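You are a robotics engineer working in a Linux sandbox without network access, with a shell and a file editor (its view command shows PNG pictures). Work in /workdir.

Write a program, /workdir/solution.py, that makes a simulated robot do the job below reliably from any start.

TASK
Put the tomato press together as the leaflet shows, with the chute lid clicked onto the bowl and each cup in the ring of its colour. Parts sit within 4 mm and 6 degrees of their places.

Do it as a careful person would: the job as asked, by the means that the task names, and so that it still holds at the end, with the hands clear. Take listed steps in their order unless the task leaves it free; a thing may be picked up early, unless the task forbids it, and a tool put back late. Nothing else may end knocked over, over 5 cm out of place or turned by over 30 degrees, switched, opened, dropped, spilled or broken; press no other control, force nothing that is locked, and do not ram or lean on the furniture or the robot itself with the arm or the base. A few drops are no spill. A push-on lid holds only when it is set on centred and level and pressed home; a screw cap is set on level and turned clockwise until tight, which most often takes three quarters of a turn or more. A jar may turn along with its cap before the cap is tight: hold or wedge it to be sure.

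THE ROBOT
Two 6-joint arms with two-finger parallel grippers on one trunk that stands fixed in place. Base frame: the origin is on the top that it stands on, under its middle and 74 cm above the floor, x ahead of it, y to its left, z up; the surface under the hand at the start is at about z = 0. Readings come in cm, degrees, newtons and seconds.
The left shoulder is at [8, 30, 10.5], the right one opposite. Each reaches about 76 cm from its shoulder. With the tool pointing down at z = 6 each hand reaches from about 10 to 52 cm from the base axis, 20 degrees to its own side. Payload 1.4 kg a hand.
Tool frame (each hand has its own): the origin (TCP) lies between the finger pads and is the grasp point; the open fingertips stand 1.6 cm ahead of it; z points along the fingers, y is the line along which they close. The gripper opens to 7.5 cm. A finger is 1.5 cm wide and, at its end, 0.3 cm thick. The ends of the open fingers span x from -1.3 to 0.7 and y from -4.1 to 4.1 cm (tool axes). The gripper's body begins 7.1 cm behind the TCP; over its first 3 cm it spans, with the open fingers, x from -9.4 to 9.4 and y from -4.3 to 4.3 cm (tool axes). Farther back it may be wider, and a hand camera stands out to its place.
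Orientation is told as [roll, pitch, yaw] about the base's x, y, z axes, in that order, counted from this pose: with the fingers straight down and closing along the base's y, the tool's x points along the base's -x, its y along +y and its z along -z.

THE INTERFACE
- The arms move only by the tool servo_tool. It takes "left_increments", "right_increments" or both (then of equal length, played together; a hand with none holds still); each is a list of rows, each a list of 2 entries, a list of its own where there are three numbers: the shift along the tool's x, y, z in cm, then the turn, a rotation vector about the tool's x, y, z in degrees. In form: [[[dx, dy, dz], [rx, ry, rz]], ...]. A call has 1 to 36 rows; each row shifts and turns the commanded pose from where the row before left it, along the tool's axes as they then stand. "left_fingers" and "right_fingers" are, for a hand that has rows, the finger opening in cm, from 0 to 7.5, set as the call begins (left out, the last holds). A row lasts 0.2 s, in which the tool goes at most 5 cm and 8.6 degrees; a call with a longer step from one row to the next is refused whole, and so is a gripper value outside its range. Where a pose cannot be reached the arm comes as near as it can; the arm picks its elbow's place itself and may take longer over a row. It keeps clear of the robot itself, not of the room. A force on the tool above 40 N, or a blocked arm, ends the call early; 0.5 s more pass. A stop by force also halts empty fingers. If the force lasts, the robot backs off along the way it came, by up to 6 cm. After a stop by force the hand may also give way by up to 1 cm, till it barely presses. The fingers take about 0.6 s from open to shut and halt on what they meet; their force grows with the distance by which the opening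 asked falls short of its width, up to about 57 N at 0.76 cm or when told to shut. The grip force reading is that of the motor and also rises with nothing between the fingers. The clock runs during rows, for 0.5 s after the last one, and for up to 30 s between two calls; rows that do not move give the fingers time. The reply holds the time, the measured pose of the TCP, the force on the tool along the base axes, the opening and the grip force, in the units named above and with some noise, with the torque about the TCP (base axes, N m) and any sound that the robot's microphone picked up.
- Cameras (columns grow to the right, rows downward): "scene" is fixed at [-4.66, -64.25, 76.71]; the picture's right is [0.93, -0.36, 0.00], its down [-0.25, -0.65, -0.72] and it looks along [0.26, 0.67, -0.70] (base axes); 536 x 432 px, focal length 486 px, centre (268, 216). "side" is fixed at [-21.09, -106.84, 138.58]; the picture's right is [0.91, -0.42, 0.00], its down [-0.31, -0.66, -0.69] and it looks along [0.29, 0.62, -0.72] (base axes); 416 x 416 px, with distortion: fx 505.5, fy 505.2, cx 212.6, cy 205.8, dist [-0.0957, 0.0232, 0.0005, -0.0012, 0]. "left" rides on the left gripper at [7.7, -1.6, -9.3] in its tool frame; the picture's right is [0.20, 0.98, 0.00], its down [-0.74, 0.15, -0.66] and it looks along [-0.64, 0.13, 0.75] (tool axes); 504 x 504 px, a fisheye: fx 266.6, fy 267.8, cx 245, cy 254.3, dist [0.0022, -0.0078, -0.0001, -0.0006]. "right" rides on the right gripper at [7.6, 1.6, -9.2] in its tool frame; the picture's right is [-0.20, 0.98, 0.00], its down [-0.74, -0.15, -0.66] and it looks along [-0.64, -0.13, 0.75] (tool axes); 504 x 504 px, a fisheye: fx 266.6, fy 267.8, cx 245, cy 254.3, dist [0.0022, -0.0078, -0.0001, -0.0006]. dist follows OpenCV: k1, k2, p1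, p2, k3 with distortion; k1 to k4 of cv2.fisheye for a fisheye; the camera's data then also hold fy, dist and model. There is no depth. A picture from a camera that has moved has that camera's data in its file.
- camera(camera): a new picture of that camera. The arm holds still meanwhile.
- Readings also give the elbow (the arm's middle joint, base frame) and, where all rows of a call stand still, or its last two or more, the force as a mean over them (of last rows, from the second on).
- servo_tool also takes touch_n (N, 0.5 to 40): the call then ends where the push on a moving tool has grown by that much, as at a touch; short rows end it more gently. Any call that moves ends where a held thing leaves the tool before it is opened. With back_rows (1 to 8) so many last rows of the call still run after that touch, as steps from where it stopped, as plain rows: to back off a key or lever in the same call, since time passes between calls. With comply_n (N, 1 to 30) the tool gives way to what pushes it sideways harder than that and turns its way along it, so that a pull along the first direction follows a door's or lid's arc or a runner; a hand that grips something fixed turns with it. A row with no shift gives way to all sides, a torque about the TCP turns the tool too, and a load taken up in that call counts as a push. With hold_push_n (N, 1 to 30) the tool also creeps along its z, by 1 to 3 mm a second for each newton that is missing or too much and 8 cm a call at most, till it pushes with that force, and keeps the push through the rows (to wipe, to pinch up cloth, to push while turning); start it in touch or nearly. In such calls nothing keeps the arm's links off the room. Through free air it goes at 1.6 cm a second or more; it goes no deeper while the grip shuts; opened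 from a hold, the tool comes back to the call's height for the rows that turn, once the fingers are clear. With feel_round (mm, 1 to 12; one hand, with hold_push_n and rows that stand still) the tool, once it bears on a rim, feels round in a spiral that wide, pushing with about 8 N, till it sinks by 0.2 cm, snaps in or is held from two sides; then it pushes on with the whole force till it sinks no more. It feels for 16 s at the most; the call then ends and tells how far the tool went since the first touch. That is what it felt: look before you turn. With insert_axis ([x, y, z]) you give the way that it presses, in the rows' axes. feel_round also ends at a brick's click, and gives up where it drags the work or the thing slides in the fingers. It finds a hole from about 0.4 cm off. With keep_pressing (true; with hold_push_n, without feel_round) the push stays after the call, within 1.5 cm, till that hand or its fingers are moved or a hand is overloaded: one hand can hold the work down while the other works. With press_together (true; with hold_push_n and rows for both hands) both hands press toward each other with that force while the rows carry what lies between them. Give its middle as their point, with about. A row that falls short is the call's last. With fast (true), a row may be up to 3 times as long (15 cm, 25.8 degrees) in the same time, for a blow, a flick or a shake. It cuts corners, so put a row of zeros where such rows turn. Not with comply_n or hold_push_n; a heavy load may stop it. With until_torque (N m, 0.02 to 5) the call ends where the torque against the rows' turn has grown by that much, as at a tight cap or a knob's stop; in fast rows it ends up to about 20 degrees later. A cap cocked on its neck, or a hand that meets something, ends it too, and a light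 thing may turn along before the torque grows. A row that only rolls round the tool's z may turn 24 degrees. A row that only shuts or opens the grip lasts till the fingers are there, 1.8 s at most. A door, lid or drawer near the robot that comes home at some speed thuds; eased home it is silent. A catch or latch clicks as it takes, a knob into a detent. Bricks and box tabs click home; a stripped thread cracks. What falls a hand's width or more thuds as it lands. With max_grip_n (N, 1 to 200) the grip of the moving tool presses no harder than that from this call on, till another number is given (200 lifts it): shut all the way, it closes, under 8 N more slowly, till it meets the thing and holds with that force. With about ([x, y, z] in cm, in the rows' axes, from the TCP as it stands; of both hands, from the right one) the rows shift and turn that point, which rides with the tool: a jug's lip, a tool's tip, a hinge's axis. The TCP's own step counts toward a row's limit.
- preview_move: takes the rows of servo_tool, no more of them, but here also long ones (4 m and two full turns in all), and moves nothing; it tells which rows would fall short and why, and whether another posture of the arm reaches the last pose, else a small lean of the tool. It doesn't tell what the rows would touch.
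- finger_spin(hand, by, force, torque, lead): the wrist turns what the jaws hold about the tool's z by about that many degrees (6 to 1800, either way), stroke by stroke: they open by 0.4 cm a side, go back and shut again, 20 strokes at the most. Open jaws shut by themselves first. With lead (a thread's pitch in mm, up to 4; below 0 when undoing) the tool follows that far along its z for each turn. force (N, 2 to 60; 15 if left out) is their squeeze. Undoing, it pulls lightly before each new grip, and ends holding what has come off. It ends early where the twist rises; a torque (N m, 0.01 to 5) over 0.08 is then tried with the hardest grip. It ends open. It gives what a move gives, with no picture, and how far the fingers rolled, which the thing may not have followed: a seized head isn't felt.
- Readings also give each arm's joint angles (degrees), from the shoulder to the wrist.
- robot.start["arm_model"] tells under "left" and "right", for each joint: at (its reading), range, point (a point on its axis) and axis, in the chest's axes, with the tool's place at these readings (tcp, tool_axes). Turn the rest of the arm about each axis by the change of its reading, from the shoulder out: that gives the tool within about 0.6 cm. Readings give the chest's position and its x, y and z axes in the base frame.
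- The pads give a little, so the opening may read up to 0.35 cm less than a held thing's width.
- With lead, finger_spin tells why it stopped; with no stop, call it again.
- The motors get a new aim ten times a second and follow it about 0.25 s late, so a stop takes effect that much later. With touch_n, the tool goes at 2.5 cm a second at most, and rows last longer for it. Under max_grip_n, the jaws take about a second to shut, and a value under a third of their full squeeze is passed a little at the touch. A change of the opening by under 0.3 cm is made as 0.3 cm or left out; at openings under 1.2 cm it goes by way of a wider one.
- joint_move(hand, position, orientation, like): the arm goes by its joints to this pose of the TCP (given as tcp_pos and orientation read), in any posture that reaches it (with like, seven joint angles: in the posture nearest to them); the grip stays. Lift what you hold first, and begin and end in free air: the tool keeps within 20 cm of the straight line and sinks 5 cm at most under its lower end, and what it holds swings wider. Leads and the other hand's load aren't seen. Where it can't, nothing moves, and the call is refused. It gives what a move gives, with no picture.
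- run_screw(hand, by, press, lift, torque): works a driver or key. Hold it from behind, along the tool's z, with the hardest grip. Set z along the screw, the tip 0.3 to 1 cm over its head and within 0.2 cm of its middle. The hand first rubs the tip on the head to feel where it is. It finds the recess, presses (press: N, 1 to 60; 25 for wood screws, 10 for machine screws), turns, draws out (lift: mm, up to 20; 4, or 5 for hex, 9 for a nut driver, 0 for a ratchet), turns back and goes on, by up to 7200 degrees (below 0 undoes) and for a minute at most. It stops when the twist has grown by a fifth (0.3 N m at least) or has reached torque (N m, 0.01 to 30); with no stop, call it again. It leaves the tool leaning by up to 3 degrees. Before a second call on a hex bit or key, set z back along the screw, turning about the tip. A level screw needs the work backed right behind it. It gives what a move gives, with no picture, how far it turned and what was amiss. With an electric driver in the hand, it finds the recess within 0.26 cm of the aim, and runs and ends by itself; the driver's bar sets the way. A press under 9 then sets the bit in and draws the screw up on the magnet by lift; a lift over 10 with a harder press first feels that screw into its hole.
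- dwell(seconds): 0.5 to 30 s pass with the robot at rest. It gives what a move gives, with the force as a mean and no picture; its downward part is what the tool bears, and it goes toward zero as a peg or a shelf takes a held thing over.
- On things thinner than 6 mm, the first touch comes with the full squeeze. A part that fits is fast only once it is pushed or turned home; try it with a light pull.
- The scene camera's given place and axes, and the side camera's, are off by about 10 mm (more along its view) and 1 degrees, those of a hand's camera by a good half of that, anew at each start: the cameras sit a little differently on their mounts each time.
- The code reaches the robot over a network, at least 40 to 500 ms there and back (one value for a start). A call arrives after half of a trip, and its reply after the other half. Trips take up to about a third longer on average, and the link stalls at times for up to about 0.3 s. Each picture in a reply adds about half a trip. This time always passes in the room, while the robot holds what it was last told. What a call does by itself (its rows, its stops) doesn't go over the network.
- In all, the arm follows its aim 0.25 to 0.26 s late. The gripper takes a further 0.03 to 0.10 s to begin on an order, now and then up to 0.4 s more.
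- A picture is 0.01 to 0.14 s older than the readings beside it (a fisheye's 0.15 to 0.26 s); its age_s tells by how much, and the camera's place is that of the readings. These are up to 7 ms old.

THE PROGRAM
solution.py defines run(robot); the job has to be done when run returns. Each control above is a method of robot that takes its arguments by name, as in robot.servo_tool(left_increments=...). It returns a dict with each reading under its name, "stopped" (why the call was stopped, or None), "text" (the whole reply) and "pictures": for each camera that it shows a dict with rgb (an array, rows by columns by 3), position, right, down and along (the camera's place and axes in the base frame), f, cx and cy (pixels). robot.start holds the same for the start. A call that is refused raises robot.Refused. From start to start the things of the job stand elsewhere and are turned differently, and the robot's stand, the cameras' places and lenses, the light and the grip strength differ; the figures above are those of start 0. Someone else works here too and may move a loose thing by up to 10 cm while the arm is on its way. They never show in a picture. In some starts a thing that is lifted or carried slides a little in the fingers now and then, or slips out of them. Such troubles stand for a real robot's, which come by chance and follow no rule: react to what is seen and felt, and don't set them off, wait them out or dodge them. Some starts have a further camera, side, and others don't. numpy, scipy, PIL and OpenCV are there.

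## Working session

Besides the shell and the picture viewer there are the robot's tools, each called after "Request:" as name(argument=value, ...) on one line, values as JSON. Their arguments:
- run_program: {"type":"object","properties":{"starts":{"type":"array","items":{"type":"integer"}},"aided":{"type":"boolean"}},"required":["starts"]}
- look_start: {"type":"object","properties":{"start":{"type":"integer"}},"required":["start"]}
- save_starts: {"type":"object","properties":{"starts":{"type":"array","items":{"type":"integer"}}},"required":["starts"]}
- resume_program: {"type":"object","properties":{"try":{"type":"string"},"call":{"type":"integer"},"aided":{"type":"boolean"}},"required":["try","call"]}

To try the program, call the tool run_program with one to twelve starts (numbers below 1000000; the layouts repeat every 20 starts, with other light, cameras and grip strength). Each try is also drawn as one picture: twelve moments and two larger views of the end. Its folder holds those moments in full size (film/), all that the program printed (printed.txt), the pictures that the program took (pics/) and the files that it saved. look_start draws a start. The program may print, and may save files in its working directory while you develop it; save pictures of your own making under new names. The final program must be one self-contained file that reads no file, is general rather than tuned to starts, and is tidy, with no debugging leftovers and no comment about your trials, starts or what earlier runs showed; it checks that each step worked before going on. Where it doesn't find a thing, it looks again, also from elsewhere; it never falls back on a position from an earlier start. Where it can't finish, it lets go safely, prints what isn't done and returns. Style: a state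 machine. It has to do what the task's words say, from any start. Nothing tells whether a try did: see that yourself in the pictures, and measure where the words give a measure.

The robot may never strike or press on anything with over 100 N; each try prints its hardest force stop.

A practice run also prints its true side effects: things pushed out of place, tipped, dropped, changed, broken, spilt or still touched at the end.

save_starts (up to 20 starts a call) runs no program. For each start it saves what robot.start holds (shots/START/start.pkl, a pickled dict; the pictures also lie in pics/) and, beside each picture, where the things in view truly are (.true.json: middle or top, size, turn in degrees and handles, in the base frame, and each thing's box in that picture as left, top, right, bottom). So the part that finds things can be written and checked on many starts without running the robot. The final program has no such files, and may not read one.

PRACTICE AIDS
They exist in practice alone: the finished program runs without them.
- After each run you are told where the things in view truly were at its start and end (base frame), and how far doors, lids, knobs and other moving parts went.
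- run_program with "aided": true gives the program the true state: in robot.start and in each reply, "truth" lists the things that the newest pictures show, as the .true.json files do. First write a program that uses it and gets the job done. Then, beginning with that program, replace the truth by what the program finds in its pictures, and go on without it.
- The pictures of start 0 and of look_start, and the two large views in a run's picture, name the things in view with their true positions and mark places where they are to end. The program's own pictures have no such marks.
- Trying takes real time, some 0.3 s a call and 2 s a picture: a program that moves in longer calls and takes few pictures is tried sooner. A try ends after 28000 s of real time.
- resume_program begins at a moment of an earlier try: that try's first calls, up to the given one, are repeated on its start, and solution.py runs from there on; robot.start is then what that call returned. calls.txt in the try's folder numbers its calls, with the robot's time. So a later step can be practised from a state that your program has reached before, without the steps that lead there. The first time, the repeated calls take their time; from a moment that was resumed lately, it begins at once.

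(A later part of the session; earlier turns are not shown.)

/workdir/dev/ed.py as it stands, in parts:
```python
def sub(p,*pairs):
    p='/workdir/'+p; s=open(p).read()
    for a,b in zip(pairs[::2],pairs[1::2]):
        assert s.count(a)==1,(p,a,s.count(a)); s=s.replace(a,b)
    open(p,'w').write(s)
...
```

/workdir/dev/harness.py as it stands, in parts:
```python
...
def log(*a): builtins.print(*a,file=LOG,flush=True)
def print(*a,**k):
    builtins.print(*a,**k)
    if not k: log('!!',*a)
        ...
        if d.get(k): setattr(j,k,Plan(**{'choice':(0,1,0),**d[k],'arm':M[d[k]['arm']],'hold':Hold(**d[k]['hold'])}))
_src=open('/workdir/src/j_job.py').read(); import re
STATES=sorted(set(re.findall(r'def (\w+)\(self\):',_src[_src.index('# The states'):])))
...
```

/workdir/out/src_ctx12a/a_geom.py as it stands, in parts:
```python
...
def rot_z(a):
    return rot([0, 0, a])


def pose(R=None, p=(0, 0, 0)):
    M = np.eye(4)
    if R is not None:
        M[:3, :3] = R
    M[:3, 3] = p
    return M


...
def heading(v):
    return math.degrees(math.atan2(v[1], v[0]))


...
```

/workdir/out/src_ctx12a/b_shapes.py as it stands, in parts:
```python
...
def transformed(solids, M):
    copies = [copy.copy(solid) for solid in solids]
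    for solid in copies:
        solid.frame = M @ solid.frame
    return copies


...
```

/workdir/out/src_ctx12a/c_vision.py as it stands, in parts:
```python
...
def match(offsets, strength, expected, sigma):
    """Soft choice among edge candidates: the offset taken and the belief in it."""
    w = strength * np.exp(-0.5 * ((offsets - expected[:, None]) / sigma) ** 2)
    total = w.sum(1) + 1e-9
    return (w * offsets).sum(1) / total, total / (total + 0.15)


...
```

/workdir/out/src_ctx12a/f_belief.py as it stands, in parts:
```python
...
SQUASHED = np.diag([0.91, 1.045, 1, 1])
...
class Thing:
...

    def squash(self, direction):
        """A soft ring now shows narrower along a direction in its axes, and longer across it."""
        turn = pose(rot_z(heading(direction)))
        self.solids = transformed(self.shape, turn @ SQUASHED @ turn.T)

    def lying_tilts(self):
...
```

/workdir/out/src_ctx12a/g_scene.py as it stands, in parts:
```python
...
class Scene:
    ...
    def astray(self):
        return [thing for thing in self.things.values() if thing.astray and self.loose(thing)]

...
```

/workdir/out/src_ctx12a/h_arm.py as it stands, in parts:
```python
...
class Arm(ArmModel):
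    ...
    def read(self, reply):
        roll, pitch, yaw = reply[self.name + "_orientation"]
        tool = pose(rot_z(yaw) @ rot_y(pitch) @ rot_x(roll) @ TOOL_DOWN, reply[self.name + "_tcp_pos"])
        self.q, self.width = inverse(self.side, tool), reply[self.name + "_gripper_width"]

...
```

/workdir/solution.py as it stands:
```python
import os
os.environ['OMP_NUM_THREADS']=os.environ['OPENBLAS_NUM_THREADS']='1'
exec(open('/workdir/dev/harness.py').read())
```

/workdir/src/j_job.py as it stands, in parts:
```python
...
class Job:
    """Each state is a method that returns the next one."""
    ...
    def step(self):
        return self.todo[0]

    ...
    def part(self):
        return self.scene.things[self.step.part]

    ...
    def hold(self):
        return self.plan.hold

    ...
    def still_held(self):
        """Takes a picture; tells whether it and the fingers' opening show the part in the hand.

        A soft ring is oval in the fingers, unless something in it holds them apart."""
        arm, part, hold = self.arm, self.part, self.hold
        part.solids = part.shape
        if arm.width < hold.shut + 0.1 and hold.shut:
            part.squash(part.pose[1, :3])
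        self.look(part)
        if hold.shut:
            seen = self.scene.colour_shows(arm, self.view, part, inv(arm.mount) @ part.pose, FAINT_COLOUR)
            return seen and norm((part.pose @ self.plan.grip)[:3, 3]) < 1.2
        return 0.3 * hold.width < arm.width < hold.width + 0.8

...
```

```bash
cd /workdir; grep -rhoE "shut=[0-9.]+" out/*.py out/src*/ runs/*/solution.py dev/*.py 2>/dev/null | sort | uniq -c; grep -n "SQUASHED" src/*.py; grep -rhE "fingers [34]\.[0-9]+ ->" runs/0*/log.txt | awk '{print $2}' | sort | uniq -c; ls dev | tr '\n' ' '; python - <<'E'
import glob,re,os,collections
rows=[]
for d in sorted(glob.glob('runs/*')):
    if not os.path.exists(d+'/log.txt') or int(d[5:8])<30: continue
    L=open(d+'/log.txt').read().split('\n')
    if any('DROP' in l for l in L): continue
    for i,l in enumerate(L):
        m=re.match(r'    fingers 4.00 -> (\S+) (\S+)',l)
        if not m: continue
        nxt=[x for x in L[i:i+22]]
        end=next((k for k,x in enumerate(nxt) if x.startswith(('lower','lost'))),None)
        if end is None: continue
        inh=[x.split('inhand')[1].split('|')[0] for x in nxt[:end] if 'inhand' in x]
        st=[x.split()[0] for x in nxt[:end] if x and not x.startswith((' ','!'))]
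        rows.append((nxt[end].split()[0],d[5:],m[1],m[2],st[-1:] ,inh[0] if inh else ''))
print(collections.Counter(r[0] for r in rows))
for r in rows:
    if r[0]=='lost': print(*r)
print('ok forces',sorted(float(r[3]) for r in rows if r[0]=='lower'))
E
```

```text
      1 shut=1
      1 shut=4
     30 shut=4.0
      4 shut=4.2
src/f_belief.py:5:SQUASHED = np.diag([0.91, 1.045, 1, 1])
src/f_belief.py:149:        self.solids = transformed(self.shape, turn @ SQUASHED @ turn.T)
     93 3.36
     12 3.52
    237 4.00
     48 4.20
     12 4.56
__pycache__ aug.pkl augP.json build.py bundle.py cam.py cfg.json col.pkl det0.pkl det13.pkl dims.pkl drop.py drop2.py drop3.py e1.py e2.py e3.py e4.py e40.py e41.py e42.py e5.py e6.py e7.py e8.py ed.py ed1.py exp.json fing.pkl fing.py harness.py inh.py kin.py kin0.py lg.sh lib.py lk.py mont.py off.py pm.py prev.py prof.py rob.py stub.py sv.py t1.py t10.py t11.py t12.py t13.py t14.py t15.py t16.py t17.py t18.py t19.py t2.py t20.py t21.py t22.py t23.py t24.py t25.py t26.py t27.py t28.py t29.py t3.py t30.py t31.py t32.py t33.py t34.py t35.py t36.py t37.py t38.py t4.py t40.py t41.py t42.py t43.py t44.py t45.py t46.py t47.py t48.py t49.py t5.py t50.py t51.py t52.py t53.py t54.py t55.py t56.py t57.py t58.py t59.py t6.py t60.py t7.py t8.py t9.py tr.py v1.py views.pkl x1.py x2.py x3.py x4.py yaw.py Counter({'lower': 38, 'lost': 10})
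lost 036_start65 4.25 16.4 ['enter']  -0.32 -0.22 -0.02 -15.65 15.24 0.54 
lost 042_start79 3.8 1.9 []  -0.15 -0.76 -2.30 -3.63 2.42 -4.96 
lost 042_start79 4.03 1.1 []  -0.64 0.48 -2.40 4.06 2.24 -7.56 
lost 042_start80 4.09 0.0 []  -0.46 -0.74 -1.48 -5.59 3.13 -1.31 
lost 044_start93 3.83 2.8 []  -0.00 0.32 -2.08 -0.09 0.09 0.10 
lost 044_start93 4.0 0.8 ['carry']  0.03 -0.01 -0.25 -0.43 -2.13 -0.53 
lost 046_start119 4.0 1.7 ['carry']  -0.02 -0.03 -0.25 -1.34 0.97 -0.48 
lost 047_start159 3.98 0.8 ['enter']  -0.01 0.00 -0.10 -1.13 0.26 -0.35 
lost 047_start97 4.03 1.5 ['carry']  -0.02 -0.07 -0.10 -2.17 0.46 -0.24 
lost 048_start97 4.05 1.9 ['carry']  -0.04 0.00 -0.19 -0.53 2.42 -0.99 
ok forces [0.1, 0.3, 0.5, 0.5, 0.5, 0.6, 0.8, 0.8, 0.9, 0.9, 1.0, 1.0, 1.0, 1.0, 1.0, 1.1, 1.1, 1.1, 1.1, 1.2, 1.2, 1.3, 1.3, 1.3, 1.3, 1.4, 1.5, 1.5, 1.5, 1.6, 1.7, 1.7, 1.9, 1.9, 2.0, 2.1, 2.3, 19.1]
```

```bash
cd /workdir/dev; export OMP_NUM_THREADS=1 OPENBLAS_NUM_THREADS=1; cp -r ../src ../out/src_ctx13a; sed -n 1,12p ../src/f_belief.py; cat > ed1.py <<'E'
from ed import *
sub('src/f_belief.py',
'SQUASHED = np.diag([0.91, 1.045, 1, 1])\n','',
'''    def squash(self, direction):
        """A soft ring now shows narrower along a direction in its axes, and longer across it."""
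        turn = pose(rot_z(heading(direction)))
        self.solids = transformed(self.shape, turn @ SQUASHED @ turn.T)
''','''    def squash(self, direction, width):
        """A soft ring now shows only that wide along a direction in its axes, and longer across it."""
        turn, less = pose(rot_z(heading(direction))), 1 - width / (2 * self.radius)
        self.solids = transformed(self.shape, turn @ np.diag([1 - less, 1 + less / 2, 1, 1]) @ turn.T)
''')
sub('src/j_job.py','part.squash(part.pose[1, :3])','part.squash(part.pose[1, :3], hold.shut)')
E
python ed1.py; cat > cyc.py <<'E'
# dev: carries the seal to its seat and back several times, with different squeezes
RNG=np.random.default_rng(int(abs(time.time()*1000))%10**6); ST['left']=CFG.get('times',5); ST['k']=int(RNG.integers(2))
_choose=Job.choose
def choose(j):
    if not ST['left']: return None
    j.todo=[s for s in j.todo if s.part=='seal' and not s.aside]; j.setbacks=0; j.shunned=[]
    if not j.scene.astray():
        ST['k']+=1; sh=CFG['shuts'][ST['k']%len(CFG['shuts'])]
        j.todo[0].holds=[dataclasses.replace(j.todo[0].holds[0],shut=sh)]
    return _choose(j)
Job.choose=choose
_grasp=Job.grasp
def grasp(j):
    r=_grasp(j)
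    if j.hold.shut and r.__name__ in('carry','lost'): ST['left']-=1; log('CYCLE',j.hold.shut,r.__name__)
    return r
Job.grasp=grasp
_enter=Job.enter
def enter(j): return _enter(j) if j.step.aside else j.set_down
Job.enter=enter
_lost=Job.lost
def lost(j):
    log('LOST',j.hold.shut,ST['state']); return _lost(j)
Job.lost=lost
E
echo '{"extra":"/workdir/dev/cyc.py","times":6,"shuts":[4.0,3.3]}' > cfg.json
```

```text
# ---------------------------------------------------------------- what is known of the arms and the things

FIT_FLOOR = sigmas(0.03, 0.03, 0.03, 0.15, 0.15, 0.15)
SLACK = sigmas(0.09, 0.09, 0.1, 0.25, 0.3, 0.25)
SQUASHED = np.diag([0.91, 1.045, 1, 1])
JOINTS, SAG, ROOT, FLANGE, PLAY, MOUNT = (slice(a, a + 6) for a in range(0, 36, 6))
ARM_SPREAD = np.r_[[1.0, 1.0, 1.2, 2.0, 2.0, 1.5], [1e-4, 0.02, 0.03, 0.08, 0.1, 1e-4], [0.6, 0.6, 0.3, 0.5, 0.5, 0.3],
                   [0.25, 0.25, 0.25, 0.8, 0.8, 0.8], np.sqrt(np.diag(SLACK)), [0.4, 0.4, 0.9, 0.5, 0.5, 0.5]]


class Belief:
    """A Kalman filter over small corrections to its members, each of which takes its own in by correct()."""
```

Request:
run_program(starts=[97,159,119,93,80,79,114,113,96,98])

```text
start 97: the program ran to its end; ended at 378 s after 149 calls; force stops 0; side effects: none; picture: runs/049_start97/film.png
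truly, at the start (base frame, cm): tomato press base middle [35.4, 13.9, 7.5], turned -89.0 degrees; green skin cup middle [26.0, -4.6, 3.9], turned 27.0 degrees; red sauce cup middle [26.5, -22.7, 3.9], turned 179.0 degrees; press bowl middle [37.9, 52.4, 3.5], turned -84.0 degrees; shaft seal middle [28.6, 30.3, 1.0], turned -107.0 degrees; wiper cage middle [39.4, 35.4, 3.6], turned -86.0 degrees; sieve basket middle [20.8, 53.7, 4.2], turned -26.0 degrees; press auger middle [17.5, -20.9, 3.7], turned -87.0 degrees; feed funnel middle [41.2, -24.2, 2.2], turned -137.0 degrees; tomato pusher middle [23.2, 41.2, 4.4], turned -86.0 degrees; chute lid middle [41.9, -7.8, 4.7], turned -86.0 degrees; white drying tray middle [35.6, -15.6, 0.6], turned -86.0 degrees; green drying tray middle [31.9, 43.3, 0.6], turned -86.0 degrees; press leaflet middle [60.6, 16.1, 13.3], turned -87.0 degrees
truly, at the end (base frame, cm): tomato press base middle [35.4, 13.9, 7.5], turned -89.0 degrees; green skin cup middle [26.0, -4.6, 3.9], turned 27.0 degrees; red sauce cup middle [26.5, -22.7, 3.9], turned 179.0 degrees; press bowl middle [37.9, 52.4, 3.5], turned -84.0 degrees; shaft seal middle [18.1, 4.0, 0.6], turned -66.0 degrees; wiper cage middle [39.4, 35.4, 3.6], turned -86.0 degrees; sieve basket middle [20.8, 53.7, 4.2], turned -26.0 degrees; press auger middle [17.5, -20.9, 3.7], turned -87.0 degrees; feed funnel middle [41.2, -24.2, 2.2], turned -137.0 degrees; tomato pusher middle [23.2, 41.2, 4.4], turned -86.0 degrees; chute lid middle [41.9, -7.8, 4.7], turned -86.0 degrees; white drying tray middle [35.6, -15.6, 0.6], turned -86.0 degrees; green drying tray middle [31.9, 43.3, 0.6], turned -86.0 degrees; press leaflet middle [60.6, 16.1, 13.3], turned -87.0 degrees

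start 159: the program ran to its end; ended at 420 s after 143 calls; force stops 0; side effects: none; picture: runs/049_start159/film.png
truly, at the start (base frame, cm): tomato press base middle [33.2, 8.8, 7.5], turned -86.0 degrees; green skin cup middle [26.2, -15.4, 3.9], turned -83.0 degrees; red sauce cup middle [30.4, -30.6, 3.9], turned 72.0 degrees; press bowl middle [37.6, 45.9, 3.5], turned -86.0 degrees; shaft seal middle [28.4, 25.3, 1.0], turned -175.0 degrees; wiper cage middle [39.4, 30.4, 3.6], turned -86.0 degrees; sieve basket middle [21.3, 49.1, 4.2], turned -111.0 degrees; press auger middle [16.2, -27.7, 3.7], turned -110.0 degrees; feed funnel middle [43.6, -31.1, 2.2], turned -83.0 degrees; tomato pusher middle [23.2, 36.2, 4.4], turned -86.0 degrees; chute lid middle [41.7, -16.0, 4.7], turned -83.0 degrees; white drying tray middle [35.9, -24.2, 0.6], turned -83.0 degrees; green drying tray middle [31.9, 38.3, 0.6], turned -86.0 degrees; press leaflet middle [59.3, 8.9, 13.3], turned -90.0 degrees
truly, at the end (base frame, cm): tomato press base middle [33.2, 8.8, 7.5], turned -86.0 degrees; green skin cup middle [26.2, -15.4, 3.9], turned -83.0 degrees; red sauce cup middle [30.4, -30.6, 3.9], turned 72.0 degrees; press bowl middle [37.6, 45.9, 3.5], turned -86.0 degrees; shaft seal middle [16.3, -3.0, 0.6], turned 16.0 degrees; wiper cage middle [39.4, 30.4, 3.6], turned -86.0 degrees; sieve basket middle [21.3, 49.1, 4.2], turned -111.0 degrees; press auger middle [16.2, -27.7, 3.7], turned -110.0 degrees; feed funnel middle [43.6, -31.1, 2.2], turned -83.0 degrees; tomato pusher middle [23.2, 36.2, 4.4], turned -86.0 degrees; chute lid middle [41.7, -16.0, 4.7], turned -83.0 degrees; white drying tray middle [35.9, -24.2, 0.6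], turned -83.0 degrees; press leaflet middle [59.3, 8.9, 13.3], turned -90.0 degrees; green drying tray middle [31.9, 38.3, 0.6], turned -86.0 degrees

start 119: the program ran to its end; ended at 352 s after 149 calls; force stops 0; side effects: none; picture: runs/049_start119/film.png
truly, at the start (base frame, cm): tomato press base middle [33.2, 8.8, 7.5], turned -86.0 degrees; green skin cup middle [26.2, -15.4, 3.9], turned -83.0 degrees; red sauce cup middle [30.4, -30.6, 3.9], turned 72.0 degrees; press bowl middle [37.6, 45.9, 3.5], turned -86.0 degrees; shaft seal middle [28.4, 25.3, 1.0], turned -175.0 degrees; wiper cage middle [39.4, 30.4, 3.6], turned -86.0 degrees; sieve basket middle [21.3, 49.1, 4.2], turned -111.0 degrees; press auger middle [16.2, -27.7, 3.7], turned -110.0 degrees; feed funnel middle [43.6, -31.1, 2.2], turned -83.0 degrees; tomato pusher middle [23.2, 36.2, 4.4], turned -86.0 degrees; chute lid middle [41.7, -16.0, 4.7], turned -83.0 degrees; white drying tray middle [35.9, -24.2, 0.6], turned -83.0 degrees; green drying tray middle [31.9, 38.3, 0.6], turned -86.0 degrees; press leaflet middle [59.3, 8.9, 13.3], turned -90.0 degrees
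truly, at the end (base frame, cm): tomato press base middle [33.2, 8.8, 7.5], turned -86.0 degrees; green skin cup middle [26.2, -15.4, 3.9], turned -83.0 degrees; red sauce cup middle [30.4, -30.6, 3.9], turned 72.0 degrees; press bowl middle [37.6, 45.9, 3.5], turned -86.0 degrees; shaft seal middle [17.6, 4.2, 0.6], turned 167.0 degrees; wiper cage middle [39.4, 30.4, 3.6], turned -86.0 degrees; sieve basket middle [21.3, 49.1, 4.2], turned -112.0 degrees; press auger middle [16.2, -27.7, 3.7], turned -110.0 degrees; feed funnel middle [43.6, -31.1, 2.2], turned -83.0 degrees; tomato pusher middle [23.2, 36.2, 4.4], turned -86.0 degrees; chute lid middle [41.7, -16.0, 4.7], turned -83.0 degrees; white drying tray middle [35.9, -24.2, 0.6], turned -83.0 degrees; green drying tray middle [31.9, 38.3, 0.6], turned -86.0 degrees; press leaflet middle [59.3, 8.9, 13.3], turned -90.0 degrees

start 93: the program ran to its end; ended at 424 s after 144 calls; force stops 0; side effects: none; picture: runs/049_start93/film.png
truly, at the start (base frame, cm): tomato press base middle [32.0, 8.5, 7.5], turned -87.0 degrees; green skin cup middle [24.1, -13.2, 3.9], turned -81.0 degrees; red sauce cup middle [25.7, -23.1, 3.9], turned -81.0 degrees; press bowl middle [36.4, 48.3, 3.5], turned -87.0 degrees; shaft seal middle [22.4, 30.3, 1.0], turned -87.0 degrees; wiper cage middle [33.2, 30.8, 3.6], turned -123.0 degrees; sieve basket middle [21.0, 52.0, 4.2], turned -2.0 degrees; press auger middle [25.1, -35.5, 4.1], turned -171.0 degrees; feed funnel middle [38.6, -28.3, 2.2], turned -65.0 degrees; tomato pusher middle [20.3, 37.6, 4.4], turned 137.0 degrees; chute lid middle [39.7, -13.4, 4.7], turned -81.0 degrees; white drying tray middle [34.1, -21.8, 0.6],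 turned -81.0 degrees; green drying tray middle [30.7, 40.8, 0.6], turned -87.0 degrees; press leaflet middle [60.1, 15.8, 13.3], turned -90.0 degrees
truly, at the end (base frame, cm): tomato press base middle [32.0, 8.5, 7.5], turned -87.0 degrees; green skin cup middle [24.1, -13.2, 3.9], turned -81.0 degrees; red sauce cup middle [25.7, -23.1, 3.9], turned -81.0 degrees; press bowl middle [36.5, 48.3, 3.5], turned -87.0 degrees; shaft seal middle [40.5, 37.8, 1.0], turned 162.0 degrees; wiper cage middle [33.2, 30.8, 3.6], turned -123.0 degrees; sieve basket middle [21.0, 52.0, 4.2], turned -2.0 degrees; press auger middle [25.1, -35.5, 4.1], turned -171.0 degrees; feed funnel middle [38.6, -28.3, 2.2], turned -65.0 degrees; tomato pusher middle [20.3, 37.6, 4.4], turned 137.0 degrees; chute lid middle [39.7, -13.4, 4.7], turned -81.0 degrees; green drying tray middle [30.7, 40.8, 0.6], turned -87.0 degrees; press leaflet middle [60.1, 15.8, 13.3], turned -90.0 degrees; white drying tray middle [34.1, -21.8, 0.6], turned -81.0 degrees
seal: it left the fingers over its seat
seal: it isn't plainly seen on its seat

start 80: the program ran to its end; ended at 705 s after 236 calls; force stops 0; side effects: none; picture: runs/049_start80/film.png
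truly, at the start (base frame, cm): tomato press base middle [33.2, 8.8, 7.5], turned -86.0 degrees; green skin cup middle [21.4, -11.8, 3.9], turned 87.0 degrees; red sauce cup middle [24.9, -22.2, 3.9], turned -86.0 degrees; press bowl middle [37.2, 46.3, 3.5], turned -86.0 degrees; shaft seal middle [23.4, 28.2, 1.0], turned -86.0 degrees; wiper cage middle [38.1, 30.5, 3.6], turned 17.0 degrees; sieve basket middle [19.8, 45.9, 4.2], turned -115.0 degrees; press auger middle [22.9, -34.3, 4.1], turned -12.0 degrees; feed funnel middle [40.6, -29.0, 2.2], turned -86.0 degrees; tomato pusher middle [20.9, 35.2, 4.4], turned 107.0 degrees; chute lid middle [36.8, -15.9, 4.7], turned 91.0 degrees; white drying tray middle [33.3, -21.7, 0.6], turned -86.0 degrees; green drying tray middle [31.5, 38.7, 0.6], turned -86.0 degrees; press leaflet middle [60.4, 10.5, 13.3], turned -86.0 degrees
truly, at the end (base frame, cm): tomato press base middle [33.2, 8.8, 7.5], turned -86.0 degrees; green skin cup middle [21.2, -11.7, 3.9], turned 88.0 degrees; red sauce cup middle [24.9, -22.2, 3.9], turned -86.0 degrees; press bowl middle [37.2, 46.3, 3.5], turned -86.0 degrees; shaft seal middle [28.1, -9.7, 1.0], turned -78.0 degrees; wiper cage middle [38.1, 30.5, 3.6], turned 17.0 degrees; sieve basket middle [19.8, 45.9, 4.2], turned -115.0 degrees; press auger middle [22.9, -34.3, 4.1], turned -12.0 degrees; feed funnel middle [40.6, -29.0, 2.2], turned -86.0 degrees; tomato pusher middle [20.9, 35.2, 4.4], turned 107.0 degrees; chute lid middle [36.8, -15.9, 4.7], turned 91.0 degrees; white drying tray middle [33.3, -21.7, 0.6], turned -86.0 degrees; press leaflet middle [60.4, 10.5, 13.3], turned -86.0 degrees
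seal: no grip takes it from where it is to its seat
seal: no grip takes it from where it is to its seat
seal: this hand can't take it as it stands
seal: no grip takes it from where it is to its seat
seal: it slid in the fingers
seal: it left the fingers over its seat
seal: no grip takes it from where it is to its seat
seal: it left the fingers over its seat
seal: no grip takes it from where it is to its seat
seal: it left the fingers over its seat

start 79: the program ran to its end; ended at 563 s after 183 calls; force stops 0; side effects: none; picture: runs/049_start79/film.png
truly, at the start (base frame, cm): tomato press base middle [33.2, 8.8, 7.5], turned -86.0 degrees; green skin cup middle [26.2, -15.4, 3.9], turned -83.0 degrees; red sauce cup middle [30.4, -30.6, 3.9], turned 72.0 degrees; press bowl middle [37.6, 45.9, 3.5], turned -86.0 degrees; shaft seal middle [28.4, 25.3, 1.0], turned -175.0 degrees; wiper cage middle [39.4, 30.4, 3.6], turned -86.0 degrees; sieve basket middle [21.3, 49.1, 4.2], turned -111.0 degrees; press auger middle [16.2, -27.7, 3.7], turned -110.0 degrees; feed funnel middle [43.6, -31.1, 2.2], turned -83.0 degrees; tomato pusher middle [23.2, 36.2, 4.4], turned -86.0 degrees; chute lid middle [41.7, -16.0, 4.7], turned -83.0 degrees; white drying tray middle [35.9, -24.2, 0.6], turned -83.0 degrees; green drying tray middle [31.9, 38.3, 0.6], turned -86.0 degrees; press leaflet middle [59.3, 8.9, 13.3], turned -90.0 degrees
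truly, at the end (base frame, cm): tomato press base middle [27.7, 2.7, 7.5], turned -85.0 degrees; green skin cup middle [26.2, -15.4, 3.9], turned -83.0 degrees; red sauce cup middle [30.4, -30.6, 3.9], turned 72.0 degrees; press bowl middle [37.6, 45.9, 3.5], turned -86.0 degrees; shaft seal middle [41.2, 15.5, 0.6], turned -57.0 degrees; wiper cage middle [39.4, 30.4, 3.6], turned -86.0 degrees; sieve basket middle [21.3, 49.1, 4.2], turned -111.0 degrees; press auger middle [16.2, -27.7, 3.7], turned -110.0 degrees; feed funnel middle [43.6, -31.1, 2.2], turned -83.0 degrees; tomato pusher middle [23.2, 36.2, 4.4], turned -86.0 degrees; chute lid middle [41.7, -16.0, 4.7], turned -83.0 degrees; press leaflet middle [59.3, 8.9, 13.3], turned -90.0 degrees; green drying tray middle [31.9, 38.3, 0.6], turned -86.0 degrees; white drying tray middle [35.9, -24.2, 0.6], turned -83.0 degrees
seal: the base has been moved
seal: it left the fingers over its seat
seal: it isn't plainly seen on its seat
seal: no grip takes it from where it is to its seat
seal: the arm was stopped: out of reach
seal: no grip takes it from where it is to its seat

start 114: the program ran to its end; ended at 498 s after 153 calls; force stops 0; side effects: none; picture: runs/049_start114/film.png
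truly, at the start (base frame, cm): tomato press base middle [33.9, -21.2, 7.5], turned -87.0 degrees; green skin cup middle [24.7, -45.6, 3.9], turned -76.0 degrees; red sauce cup middle [30.1, -64.8, 3.9], turned -64.0 degrees; press bowl middle [38.1, 16.4, 3.5], turned -89.0 degrees; shaft seal middle [28.6, 0.2, 1.0], turned 30.0 degrees; wiper cage middle [39.2, 0.8, 3.6], turned -89.0 degrees; sieve basket middle [23.1, 17.8, 4.2], turned -89.0 degrees; press auger middle [7.4, -59.5, 3.7], turned 38.0 degrees; feed funnel middle [41.9, -57.5, 2.2], turned -83.0 degrees; tomato pusher middle [19.8, 7.6, 4.4], turned 166.0 degrees; chute lid middle [40.1, -44.5, 4.7], turned -76.0 degrees; white drying tray middle [35.3, -53.3, 0.6], turned -76.0 degrees; green drying tray middle [32.1, 9.1, 0.6], turned -89.0 degrees
truly, at the end (base frame, cm): tomato press base middle [33.9, -21.2, 7.5], turned -87.0 degrees; green skin cup middle [24.7, -45.6, 3.9], turned -76.0 degrees; red sauce cup middle [30.1, -64.8, 3.9], turned -64.0 degrees; press bowl middle [38.1, 16.4, 3.5], turned -89.0 degrees; shaft seal middle [23.3, 1.0, 1.0], turned -103.0 degrees; wiper cage middle [39.2, 0.8, 3.6], turned -89.0 degrees; sieve basket middle [23.1, 17.8, 4.2], turned -89.0 degrees; press auger middle [7.4, -59.5, 3.7], turned 38.0 degrees; feed funnel middle [41.9, -57.5, 2.2], turned -83.0 degrees; tomato pusher middle [19.8, 7.6, 4.4], turned 166.0 degrees; chute lid middle [40.1, -44.5, 4.7], turned -76.0 degrees; green drying tray middle [32.1, 9.1, 0.6], turned -89.0 degrees; press leaflet middle [59.4, -20.3, 13.3], turned -91.0 degrees
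seal: it left the fingers over its seat
seal: it isn't plainly seen on its seat

start 113: the program ran to its end; ended at 501 s after 159 calls; force stops 0; side effects: none; picture: runs/049_start113/film.png
truly, at the start (base frame, cm): tomato press base middle [32.0, 8.5, 7.5], turned -87.0 degrees; green skin cup middle [24.1, -13.2, 3.9], turned -81.0 degrees; red sauce cup middle [25.7, -23.1, 3.9], turned -81.0 degrees; press bowl middle [36.4, 48.3, 3.5], turned -87.0 degrees; shaft seal middle [22.4, 30.3, 1.0], turned -87.0 degrees; wiper cage middle [33.2, 30.8, 3.6], turned -123.0 degrees; sieve basket middle [21.0, 52.0, 4.2], turned -2.0 degrees; press auger middle [25.1, -35.5, 4.1], turned -171.0 degrees; feed funnel middle [38.6, -28.3, 2.2], turned -65.0 degrees; tomato pusher middle [20.3, 37.6, 4.4], turned 137.0 degrees; chute lid middle [39.7, -13.4, 4.7], turned -81.0 degrees; white drying tray middle [34.1, -21.8, 0.6], turned -81.0 degrees; green drying tray middle [30.7, 40.8, 0.6], turned -87.0 degrees; press leaflet middle [60.1, 15.8, 13.3], turned -90.0 degrees
truly, at the end (base frame, cm): tomato press base middle [32.0, 8.5, 7.5], turned -87.0 degrees; green skin cup middle [24.1, -13.2, 3.9], turned -81.0 degrees; red sauce cup middle [25.7, -23.1, 3.9], turned -81.0 degrees; press bowl middle [36.4, 48.3, 3.5], turned -87.0 degrees; shaft seal middle [41.3, 37.7, 1.0], turned 164.0 degrees; wiper cage middle [33.2, 30.8, 3.6], turned -123.0 degrees; sieve basket middle [21.0, 52.0, 4.2], turned -2.0 degrees; press auger middle [25.1, -35.5, 4.1], turned -171.0 degrees; feed funnel middle [38.6, -28.3, 2.2], turned -65.0 degrees; tomato pusher middle [20.3, 37.6, 4.4], turned 137.0 degrees; chute lid middle [39.7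, -13.4, 4.7], turned -81.0 degrees; green drying tray middle [30.7, 40.8, 0.6], turned -87.0 degrees; press leaflet middle [60.1, 15.8, 13.3], turned -90.0 degrees; white drying tray middle [34.1, -21.8, 0.6], turned -81.0 degrees
seal: it left the fingers over its seat
seal: it isn't plainly seen on its seat
seal: no grip takes it from where it is to its seat

start 96: the program ran to its end; ended at 419 s after 149 calls; force stops 0; side effects: none; picture: runs/049_start96/film.png
truly, at the start (base frame, cm): tomato press base middle [38.2, -26.2, 7.5], turned -86.0 degrees; green skin cup middle [35.3, -46.2, 3.9], turned 172.0 degrees; red sauce cup middle [12.5, -56.9, 3.5], turned 176.0 degrees; press bowl middle [43.1, 13.3, 3.6], turned -131.0 degrees; shaft seal middle [35.1, -8.8, 1.0], turned 90.0 degrees; wiper cage middle [44.4, -4.6, 3.6], turned -86.0 degrees; sieve basket middle [27.6, 11.5, 4.2], turned -86.0 degrees; press auger middle [33.2, -69.3, 4.1], turned -10.0 degrees; feed funnel middle [45.0, -66.0, 2.2], turned 86.0 degrees; tomato pusher middle [27.9, -8.7, 4.4], turned 48.0 degrees; chute lid middle [47.5, -48.7, 4.7], turned -85.0 degrees; green drying tray middle [36.9, 3.3, 0.6], turned -86.0 degrees; white drying tray middle [41.4, -56.7, 0.6], turned -85.0 degrees
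truly, at the end (base frame, cm): tomato press base middle [38.2, -26.2, 7.5], turned -86.0 degrees; green skin cup middle [35.3, -46.2, 3.9], turned 172.0 degrees; red sauce cup middle [12.5, -56.9, 3.5], turned 176.0 degrees; press bowl middle [43.1, 13.3, 3.6], turned -131.0 degrees; shaft seal middle [27.4, 2.5, 1.0], turned -11.0 degrees; wiper cage middle [44.4, -4.6, 3.6], turned -86.0 degrees; sieve basket middle [27.6, 11.5, 4.2], turned -86.0 degrees; press auger middle [33.2, -69.3, 4.1], turned -10.0 degrees; feed funnel middle [45.0, -66.0, 2.2], turned 86.0 degrees; tomato pusher middle [27.9, -8.7, 4.4], turned 48.0 degrees; chute lid middle [47.5, -48.7, 4.7], turned -85.0 degrees; green drying tray middle [36.9, 3.3, 0.6], turned -86.0 degrees
seal: the arm was stopped: stopped in row 7 (right hand): the held thing left the tool; the commanded pose is now the measured one
seal: it isn't in the fingers

start 98: the program ran to its end; ended at 406 s after 163 calls; force stops 0; side effects: none; picture: runs/049_start98/film.png
truly, at the start (base frame, cm): tomato press base middle [33.3, 18.6, 7.5], turned -87.0 degrees; green skin cup middle [26.9, -1.4, 3.9], turned -104.0 degrees; red sauce cup middle [27.0, -13.2, 3.9], turned -85.0 degrees; press bowl middle [35.3, 55.8, 3.5], turned -8.0 degrees; shaft seal middle [22.2, 38.0, 1.0], turned -88.0 degrees; wiper cage middle [32.8, 39.8, 3.6], turned 101.0 degrees; sieve basket middle [21.6, 56.8, 4.2], turned -88.0 degrees; press auger middle [8.7, -9.0, 3.7], turned -107.0 degrees; feed funnel middle [40.9, -23.1, 2.2], turned -162.0 degrees; tomato pusher middle [21.9, 46.4, 4.4], turned -88.0 degrees; chute lid middle [41.6, -4.4, 4.7], turned -85.0 degrees; green drying tray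 middle [30.7, 48.3, 0.6], turned -88.0 degrees; white drying tray middle [35.5, -12.4, 0.6], turned -85.0 degrees
truly, at the end (base frame, cm): tomato press base middle [33.3, 18.6, 7.5], turned -87.0 degrees; green skin cup middle [26.9, -1.4, 3.9], turned -104.0 degrees; red sauce cup middle [27.0, -13.2, 3.9], turned -85.0 degrees; press bowl middle [35.3, 55.8, 3.5], turned -8.0 degrees; shaft seal middle [15.1, 3.3, 0.6], turned 45.0 degrees; wiper cage middle [32.8, 39.8, 3.6], turned 101.0 degrees; sieve basket middle [21.6, 56.8, 4.2], turned -88.0 degrees; press auger middle [8.7, -9.0, 3.7], turned -107.0 degrees; feed funnel middle [40.9, -23.1, 2.2], turned -162.0 degrees; tomato pusher middle [21.9, 46.4, 4.4], turned -88.0 degrees; chute lid middle [41.6, -4.4, 4.7], turned -85.0 degrees; white drying tray middle [35.5, -12.4, 0.6], turned -85.0 degrees
seal: the arm was stopped: stopped in row 1 (left hand): the held thing left the tool; the commanded pose is now the measured one
```

```bash
cd /workdir; for d in runs/049_*; do echo "== $d"; grep -E "^CYCLE|^LOST|fingers (4.00|3.30)|^!!|inhand|heard" $d/log.txt | awk '/fingers [34]/{printf "\n[%s %s %s]",$2,$4,$5; next} /inhand/{printf " z%s/%s",$4,$6; next} /^CYCLE/{next} /^LOST/{printf " LOST"; next} /heard/{printf " thud"; next} /^!!/{printf " {%s}", substr($0,10,22)}'; echo; done
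```

```text
== runs/049_start113

[4.00 4.03 1.0] z-0.21/1.46 thud z-0.21/1.46 LOST {it left the fingers ov} {it isn't plainly seen } {no grip takes it from } z0.17/-4.12 z0.15/-2.64 z0.14/-2.08
[4.00 4.03 1.8] z-0.17/1.90 z-0.34/1.89 z-0.40/1.94 z-0.43/2.01
[3.30 3.31 3.6] z-0.01/5.07 z-0.00/5.30 z0.01/5.53 z0.01/5.67
[4.00 3.85 1.6] z-0.07/1.34 z-0.11/1.09 z-0.13/0.96 z-0.15/0.90
[3.30 3.17 5.5] z-0.06/0.82 z-0.09/1.56 z-0.11/1.43 z-0.13/1.38
[4.00 3.96 1.0] z-0.01/1.00 z-0.02/1.06 z-0.04/1.02 z-0.04/0.96
== runs/049_start114

[4.00 4.02 1.1] z-0.08/-0.47 thud z-0.08/-0.47 LOST {it left the fingers ov} {it isn't plainly seen }
[3.30 3.34 3.8] z0.05/18.44 z-0.04/19.05 z-0.18/19.20 z-0.22/19.13
[4.00 3.13 6.1] z-0.01/1.42 z-0.02/1.51 z-0.03/1.54 z-0.04/1.60
[3.30 3.25 5.0] z-0.05/0.12 z-0.10/-0.38 z-0.12/-0.51 z-0.13/-0.58
[4.00 3.87 2.0] z-0.05/-0.64 z-0.08/-0.65 z-0.11/-0.71 z-0.12/-0.81
[3.30 3.34 4.2] z-0.14/1.23 z-0.16/1.70 z-0.18/1.93 z-0.19/2.02
== runs/049_start119

[3.30 3.35 4.1] z-0.11/2.73 z-0.14/3.22 z-0.14/2.74 z-0.13/2.52
[4.00 3.85 2.1] z-0.15/-0.53 z-0.20/-0.48 z-0.24/-0.69 z-0.25/-0.64
[3.30 3.2 5.4] z-0.12/-1.86 z-0.17/-1.53 z-0.21/-1.76 z-0.23/-1.74
[4.00 4.0 1.6] z-0.16/-1.10 z-0.17/-1.36 z-0.17/-1.48 z-0.17/-1.40
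[3.30 3.35 4.1] z-0.10/-3.69 z-0.13/-3.99 z-0.15/-4.34 z-0.15/-4.31
[4.00 3.89 2.1] z-0.25/-2.81 z-0.95/-4.18 z-0.92/-4.77 z-0.90/-4.53
== runs/049_start159

[4.00 4.0 1.0] z-0.04/1.26 z-0.04/1.25 z-0.03/1.25 z-0.02/1.26
[3.30 3.37 3.4] z-0.03/2.86 z-0.03/3.45 z-0.02/3.60 z-0.02/3.70
[4.00 3.98 0.9] z-0.03/1.18 z-0.04/1.23 z-0.04/1.23 z-0.03/1.27
[3.30 3.37 3.7] z-0.02/3.84 z-0.03/4.01 z-0.03/4.00 z-0.03/4.02
[4.00 3.98 1.5] z-0.03/1.24 z-0.05/1.33 z-0.06/1.33 z-0.06/1.35
[3.30 3.34 4.4] z-0.02/2.32 z-0.03/2.21 z-0.04/2.14 z-0.04/2.14
== runs/049_start79

[4.00 4.03 0.9] z-0.05/0.60 z-0.07/0.60 z-0.07/0.65 z-0.07/0.65
[3.30 3.28 4.4] z-0.11/2.42 z-0.11/2.86 {the base has been move} z-0.11/3.20 z-0.11/3.19 z-0.11/3.09
[4.00 4.0 0.5] z-0.07/0.41 z-0.08/0.62 z-0.08/0.75 z-0.08/0.76
[3.30 3.36 4.0] z-0.07/-2.15 z-0.08/-1.79 z-0.08/-1.82 z-0.08/-1.91
[4.00 4.0 1.9] z-0.09/-2.40 thud z-0.09/-2.40 LOST {it left the fingers ov} {it isn't plainly seen } {no grip takes it from } {the arm was stopped: o} {no grip takes it from } z0.25/0.89 z0.25/1.04
[3.30 4.09 45.0] z0.06/3.93 z0.08/4.03 z0.09/4.10 z0.11/4.19
== runs/049_start80

[3.30 3.36 3.6] z-0.08/-0.17 z-0.09/-0.61 z-0.09/-0.69 z-0.09/-0.66 {no grip takes it from } z0.38/9.16 z0.43/10.01 z0.45/10.31
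[3.30 3.33 3.7] z-0.01/4.35 z-0.02/4.51 z-0.03/4.60 z-0.04/4.63 {no grip takes it from } z0.29/-2.87 z0.32/-3.52 z0.33/-3.65
[3.30 3.36 4.2] z0.01/-2.31 z0.01/-1.99 z0.01/-1.76 z0.01/-1.73 {this hand can't take i} {no grip takes it from } z0.19/-2.73 z0.21/-3.23 z0.22/-3.42
[4.00 4.03 1.2] z-0.04/-1.51 z-0.07/-1.55 z-0.85/-0.43 {it slid in the fingers} z-0.85/-0.43 LOST {it left the fingers ov} {no grip takes it from } z0.17/-2.02 z0.19/-2.52 z0.20/-2.75
[4.00 4.03 0.5] z0.01/-1.33 z0.00/-1.39 z0.00/-1.39 LOST {it left the fingers ov} {no grip takes it from } z0.13/-5.40 z0.16/-6.14 z0.17/-6.39
[4.00 4.03 1.7] z-0.02/-2.00 z-0.10/-2.12 z-0.10/-2.12 LOST {it left the fingers ov}
== runs/049_start93

[4.00 4.03 1.4] z-0.06/1.33 thud z-0.06/1.33 LOST {it left the fingers ov} {it isn't plainly seen }
[3.30 3.38 4.2] z-0.05/-2.29 z-0.08/-2.82 z-0.09/-3.17 z-0.10/-3.29
[4.00 4.0 1.2] z-0.15/0.80 z-0.20/0.98 z-0.21/0.87 z-0.22/0.92
[3.30 3.35 4.3] z-0.06/2.90 z-0.06/3.02 z-0.05/3.04 z-0.05/3.13
[4.00 4.0 1.8] z-0.05/1.37 z-0.07/1.32 z-0.08/1.36 z-0.09/1.38
[3.30 3.35 4.0] z-0.09/4.52 z-0.08/5.52 z-0.07/5.86 z-0.06/6.04
== runs/049_start96

[3.30 3.39 4.7] z-0.06/2.96 z-0.08/3.25 z-0.07/3.18 z-0.07/3.12
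[4.00 3.99 1.3] z-0.10/1.20 z-0.11/1.22 z-0.11/1.19 z-0.11/1.18
[3.30 3.36 4.8] z-0.11/3.35 {the arm was stopped: s} z-0.21/3.55 z-0.24/3.65 z-0.25/3.62 z-0.26/3.59
[4.00 4.11 0.4] z-0.36/1.79 z-0.39/1.99 z-2.40/6.40 LOST {it isn't in the finger}
[3.30 3.36 4.6] z-0.06/3.80 z-0.26/4.47 z-0.32/5.00 z-0.34/5.21
[4.00 3.81 2.7] z-0.59/1.39 z-0.63/1.40 z-0.66/1.40 z-0.67/1.33
== runs/049_start97

[3.30 3.27 3.3] z-0.07/-2.73 z-0.09/-3.13 z-0.08/-2.87 z-0.08/-2.64
[4.00 4.0 1.3] z0.02/-1.00 z-0.00/-1.09 z-0.01/-1.09 z-0.01/-1.15
[3.30 3.23 4.9] z-0.06/-3.54 z-0.10/-3.64 z-0.12/-3.70 z-0.13/-3.77
[4.00 4.05 2.0] z0.02/-1.00 z-0.02/-0.93 z-0.04/-0.95 z-0.04/-1.07
[3.30 3.15 4.9] z0.02/-2.34 z-0.03/-2.04 z-0.05/-2.11 z-0.06/-2.23
[4.00 3.98 1.4] z0.05/0.06 z0.04/0.17 z0.05/0.23 z0.06/0.15
== runs/049_start98

[4.00 4.01 1.6] z-0.08/0.01 z-0.09/0.15 z-0.08/0.16 z-0.07/0.22
[3.30 3.26 4.1] {the arm was stopped: s} z0.04/3.72 z0.03/4.02 z0.04/4.02 z0.05/4.05
[4.00 3.98 1.4] z0.02/1.00 z0.01/0.80 z0.00/0.84 z0.01/0.77
[3.30 3.35 3.9] z0.02/4.34 z0.01/4.50 z0.02/4.63 z0.02/4.62
[4.00 3.98 0.9] z-0.01/1.25 z-0.03/1.23 z-0.04/1.29 z-0.04/1.27
[3.30 3.34 3.9] z-0.05/3.82 z-0.05/3.83 z-0.04/3.85 z-0.03/3.85
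[4.00 3.92 0.2] z-0.09/0.73 z-0.10/0.90 z-0.11/0.96 z-0.11/1.00
```

```bash
cd /workdir; grep -B7 -A10 "held thing left" runs/049_start98/log.txt | cut -c1-150 | head -24; echo; grep -B4 -A8 "held thing left" runs/049_start96/log.txt | cut -c1-150 | head -16; echo;  grep -B12 -A6 "stopped: out of reach" runs/049_start79/log.txt | cut -c1-250; grep -n "hold.shut\|\.shut" src/*.py
```

```text
  plan left tilt 14 drop 0.0 cost 8.8
grasp #42 seal 412s
    move#43 l n4 err -0.09 -0.11 0.01 dq 0.3 F [-0.7, -0.2, 2.9] w 5.5
  look9#44 l True seal 0.89/108 d0.06 a0.1; green cup 0.89/85 d0.05 a0.2; red cup 0.78/23 d0.01 a0.0; base 0.82/244 d0.07 a0.1; auger 0.69/135 d0.06 a
    move#45 l n3 err 0.03 -0.03 0.05 dq 0.3 F [-1.5, -0.4, 3.7] w 5.5
    move#46 l n4 err -0.10 -0.06 0.05 dq 0.3 F [-0.3, 0.4, 1.7] w 5.5 push 0.0
    fingers 3.30 -> 3.26 4.1
    ## servo_tool {} stopped in row 1 (left hand): the held thing left the tool; the commanded pose is now the measured one
!! seal: the arm was stopped: stopped in row 1 (left hand): the held thing left the tool; the commanded pose is now the measured one
recover #48 seal 434s
    move#49 l n5 err 0.01 0.25 -0.21 dq 0.5 F [-0.5, 0.1, -3.3] w 3.36
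  look10#51 l True seal 0.69/101 d0.14 a4.4; green cup 0.87/68 d0.05 a0.1; red cup 0.89/19 d0.03 a0.1; base 0.82/254 d0.04 a0.0; auger 0.72/129 d0.06 
     inhand -0.06 0.00 0.04 -2.54 3.72 1.44 | off seat 13.91 -21.76 -8.35 tilt 5.4 yaw -9.3
carry #51 seal 444s
    move#52 l n21 err 0.05 -0.04 -0.07 dq 0.2 F [-5.5, -0.1, -4.0] w 3.36
  look11#53 l True seal 0.64/101 d0.04 a0.3; base 0.80/401 d0.11 a0.2
     inhand -0.06 -0.01 0.03 -2.49 4.02 1.45 | off seat 0.08 -0.10 6.92 tilt 0.4 yaw 9.9
  plan left tilt 14 drop 0.3 cost 8.8
set_down #53 seal 464s

  look17#66 r True seal 0.75/94 d0.11 a3.3; bowl 0.61/68 d0.11 a0.2; sieve 0.72/96 d0.06 a0.0; cage 0.72/209 d0.06 a0.1; pusher 0.68/56 d0.03 a0.1
     inhand -0.04 0.02 -0.11 2.12 3.35 -1.16 | off seat -29.15 -12.11 -7.78 tilt 3.7 yaw -171.3
CYCLE 3.3 carry
carry #66 seal 552s
    ## servo_tool {} stopped in row 7 (right hand): the held thing left the tool; the commanded pose is now the measured one
!! seal: the arm was stopped: stopped in row 7 (right hand): the held thing left the tool; the commanded pose is now the measured one
recover #67 seal 561s
    move#68 r n5 err -0.03 -0.00 -0.04 dq 0.7 F [-0.6, -0.4, -3.4] w 3.36
  look18#70 r True seal 0.78/94 d0.15 a0.3; base 0.72/32 d0.04 a0.0; bowl 0.72/72 d0.06 a0.3; sieve 0.81/160 d0.10 a0.2; cage 0.76/347 d0.05 a0.2; pus
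     inhand -0.04 0.01 -0.21 2.27 3.55 -1.53 | off seat -24.70 -7.14 -2.34 tilt 3.1 yaw 174.7
carry #70 seal 570s
    move#71 r n21 err -0.00 -0.00 0.04 dq 0.2 F [5.6, 0.2, 3.4] w 3.36
  look19#72 r True seal 0.65/94 d0.09 a0.2; base 0.78/316 d0.18 a0.3
     inhand -0.03 0.01 -0.24 2.16 3.65 -1.49 | off seat 0.04 -0.07 6.89 tilt 0.0 yaw 120.1

  look37#130 l False seal 0.35/30 d0.71 a6.7 MISS; green cup 0.83/47 d0.48 a0.6; red cup 0.78/34 d0.03 a0.1; base 0.72/214 d0.10 a0.4; funnel 0.61/27 d0.05 a0.0; lid 0.65/43 d0.00 a0.0; cage 0.72/205 d0.10 a0.0; auger 0.61/53 d0.04 a0.0; green tray 0
    find seal {'fallen': True} True 30.26 20.32 1.54 tilt 89
    move#131 l n22 err -0.01 -0.12 -0.05 dq 0.5 F [-0.4, -1.3, 2.1] w 5.28
  look38#132 l True seal 0.75/47 d0.05 a13.0; seal 0.80/99 d0.59 a0.6; base 0.71/168 d0.06 a0.1; cage 0.64/224 d0.13 a0.1; pusher 0.84/91 d0.04 a0.1
    find seal {'fallen': True} True 29.97 20.40 1.95 tilt 90
choose #132 seal 886s
!! seal: no grip takes it from where it is to its seat
relay #132 seal 886s
turn_over #132 seal 910s
reach #132 seal aside 924s
    move#133 l n28 err -0.02 -0.23 0.03 dq 0.7 F [2.8, -0.4, -3.0] w 5.28
    ## servo_tool {'right_fingers': 2.0999999999999996} right hand out of reach, approached as far as the arm can: row 31 (row 31: the arm would meet the robot's body; short by 0.6 cm and 4.0 degrees)
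!! seal: the arm was stopped: out of reach
recover #135 seal aside 957s
    move#136 r n5 err 0.18 -0.29 -1.09 dq 1.5 F [0.5, 0.0, -3.7] w 2.09
  look39#138 r None seal 0.80/101 d0.16 a12.8; base 0.79/285 d0.68 a0.5; cage 0.72/251 d0.14 a0.3; pusher 0.84/58 d0.08 a0.1; seal 0.81/94 d0.05 a0.5
choose #138 seal 961s
!! seal: no grip takes it from where it is to its seat
relay #138 seal 961s
src/i_plan.py:28:        if not self.shut or abs(M[2, 2]) < 0.5:
src/i_plan.py:47:        tilts = range(-15, 46, 15) if self.shut or self.lip[0] else range(-45, 121, 15)
src/i_plan.py:48:        return dataclasses.replace(self, tilts=(*tilts, -10, -5, 5), slant=not self.shut)
src/i_plan.py:285:            skew = np.abs(tools[:, 0, :3, 1] @ part.world[:3, 2]) * bool(hold.shut)
src/j_job.py:255:        if arm.width < hold.shut + 0.1 and hold.shut:
src/j_job.py:256:            part.squash(part.pose[1, :3], hold.shut)
src/j_job.py:258:        if hold.shut:
src/j_job.py:418:        arm.set_fingers(hold.shut)
```

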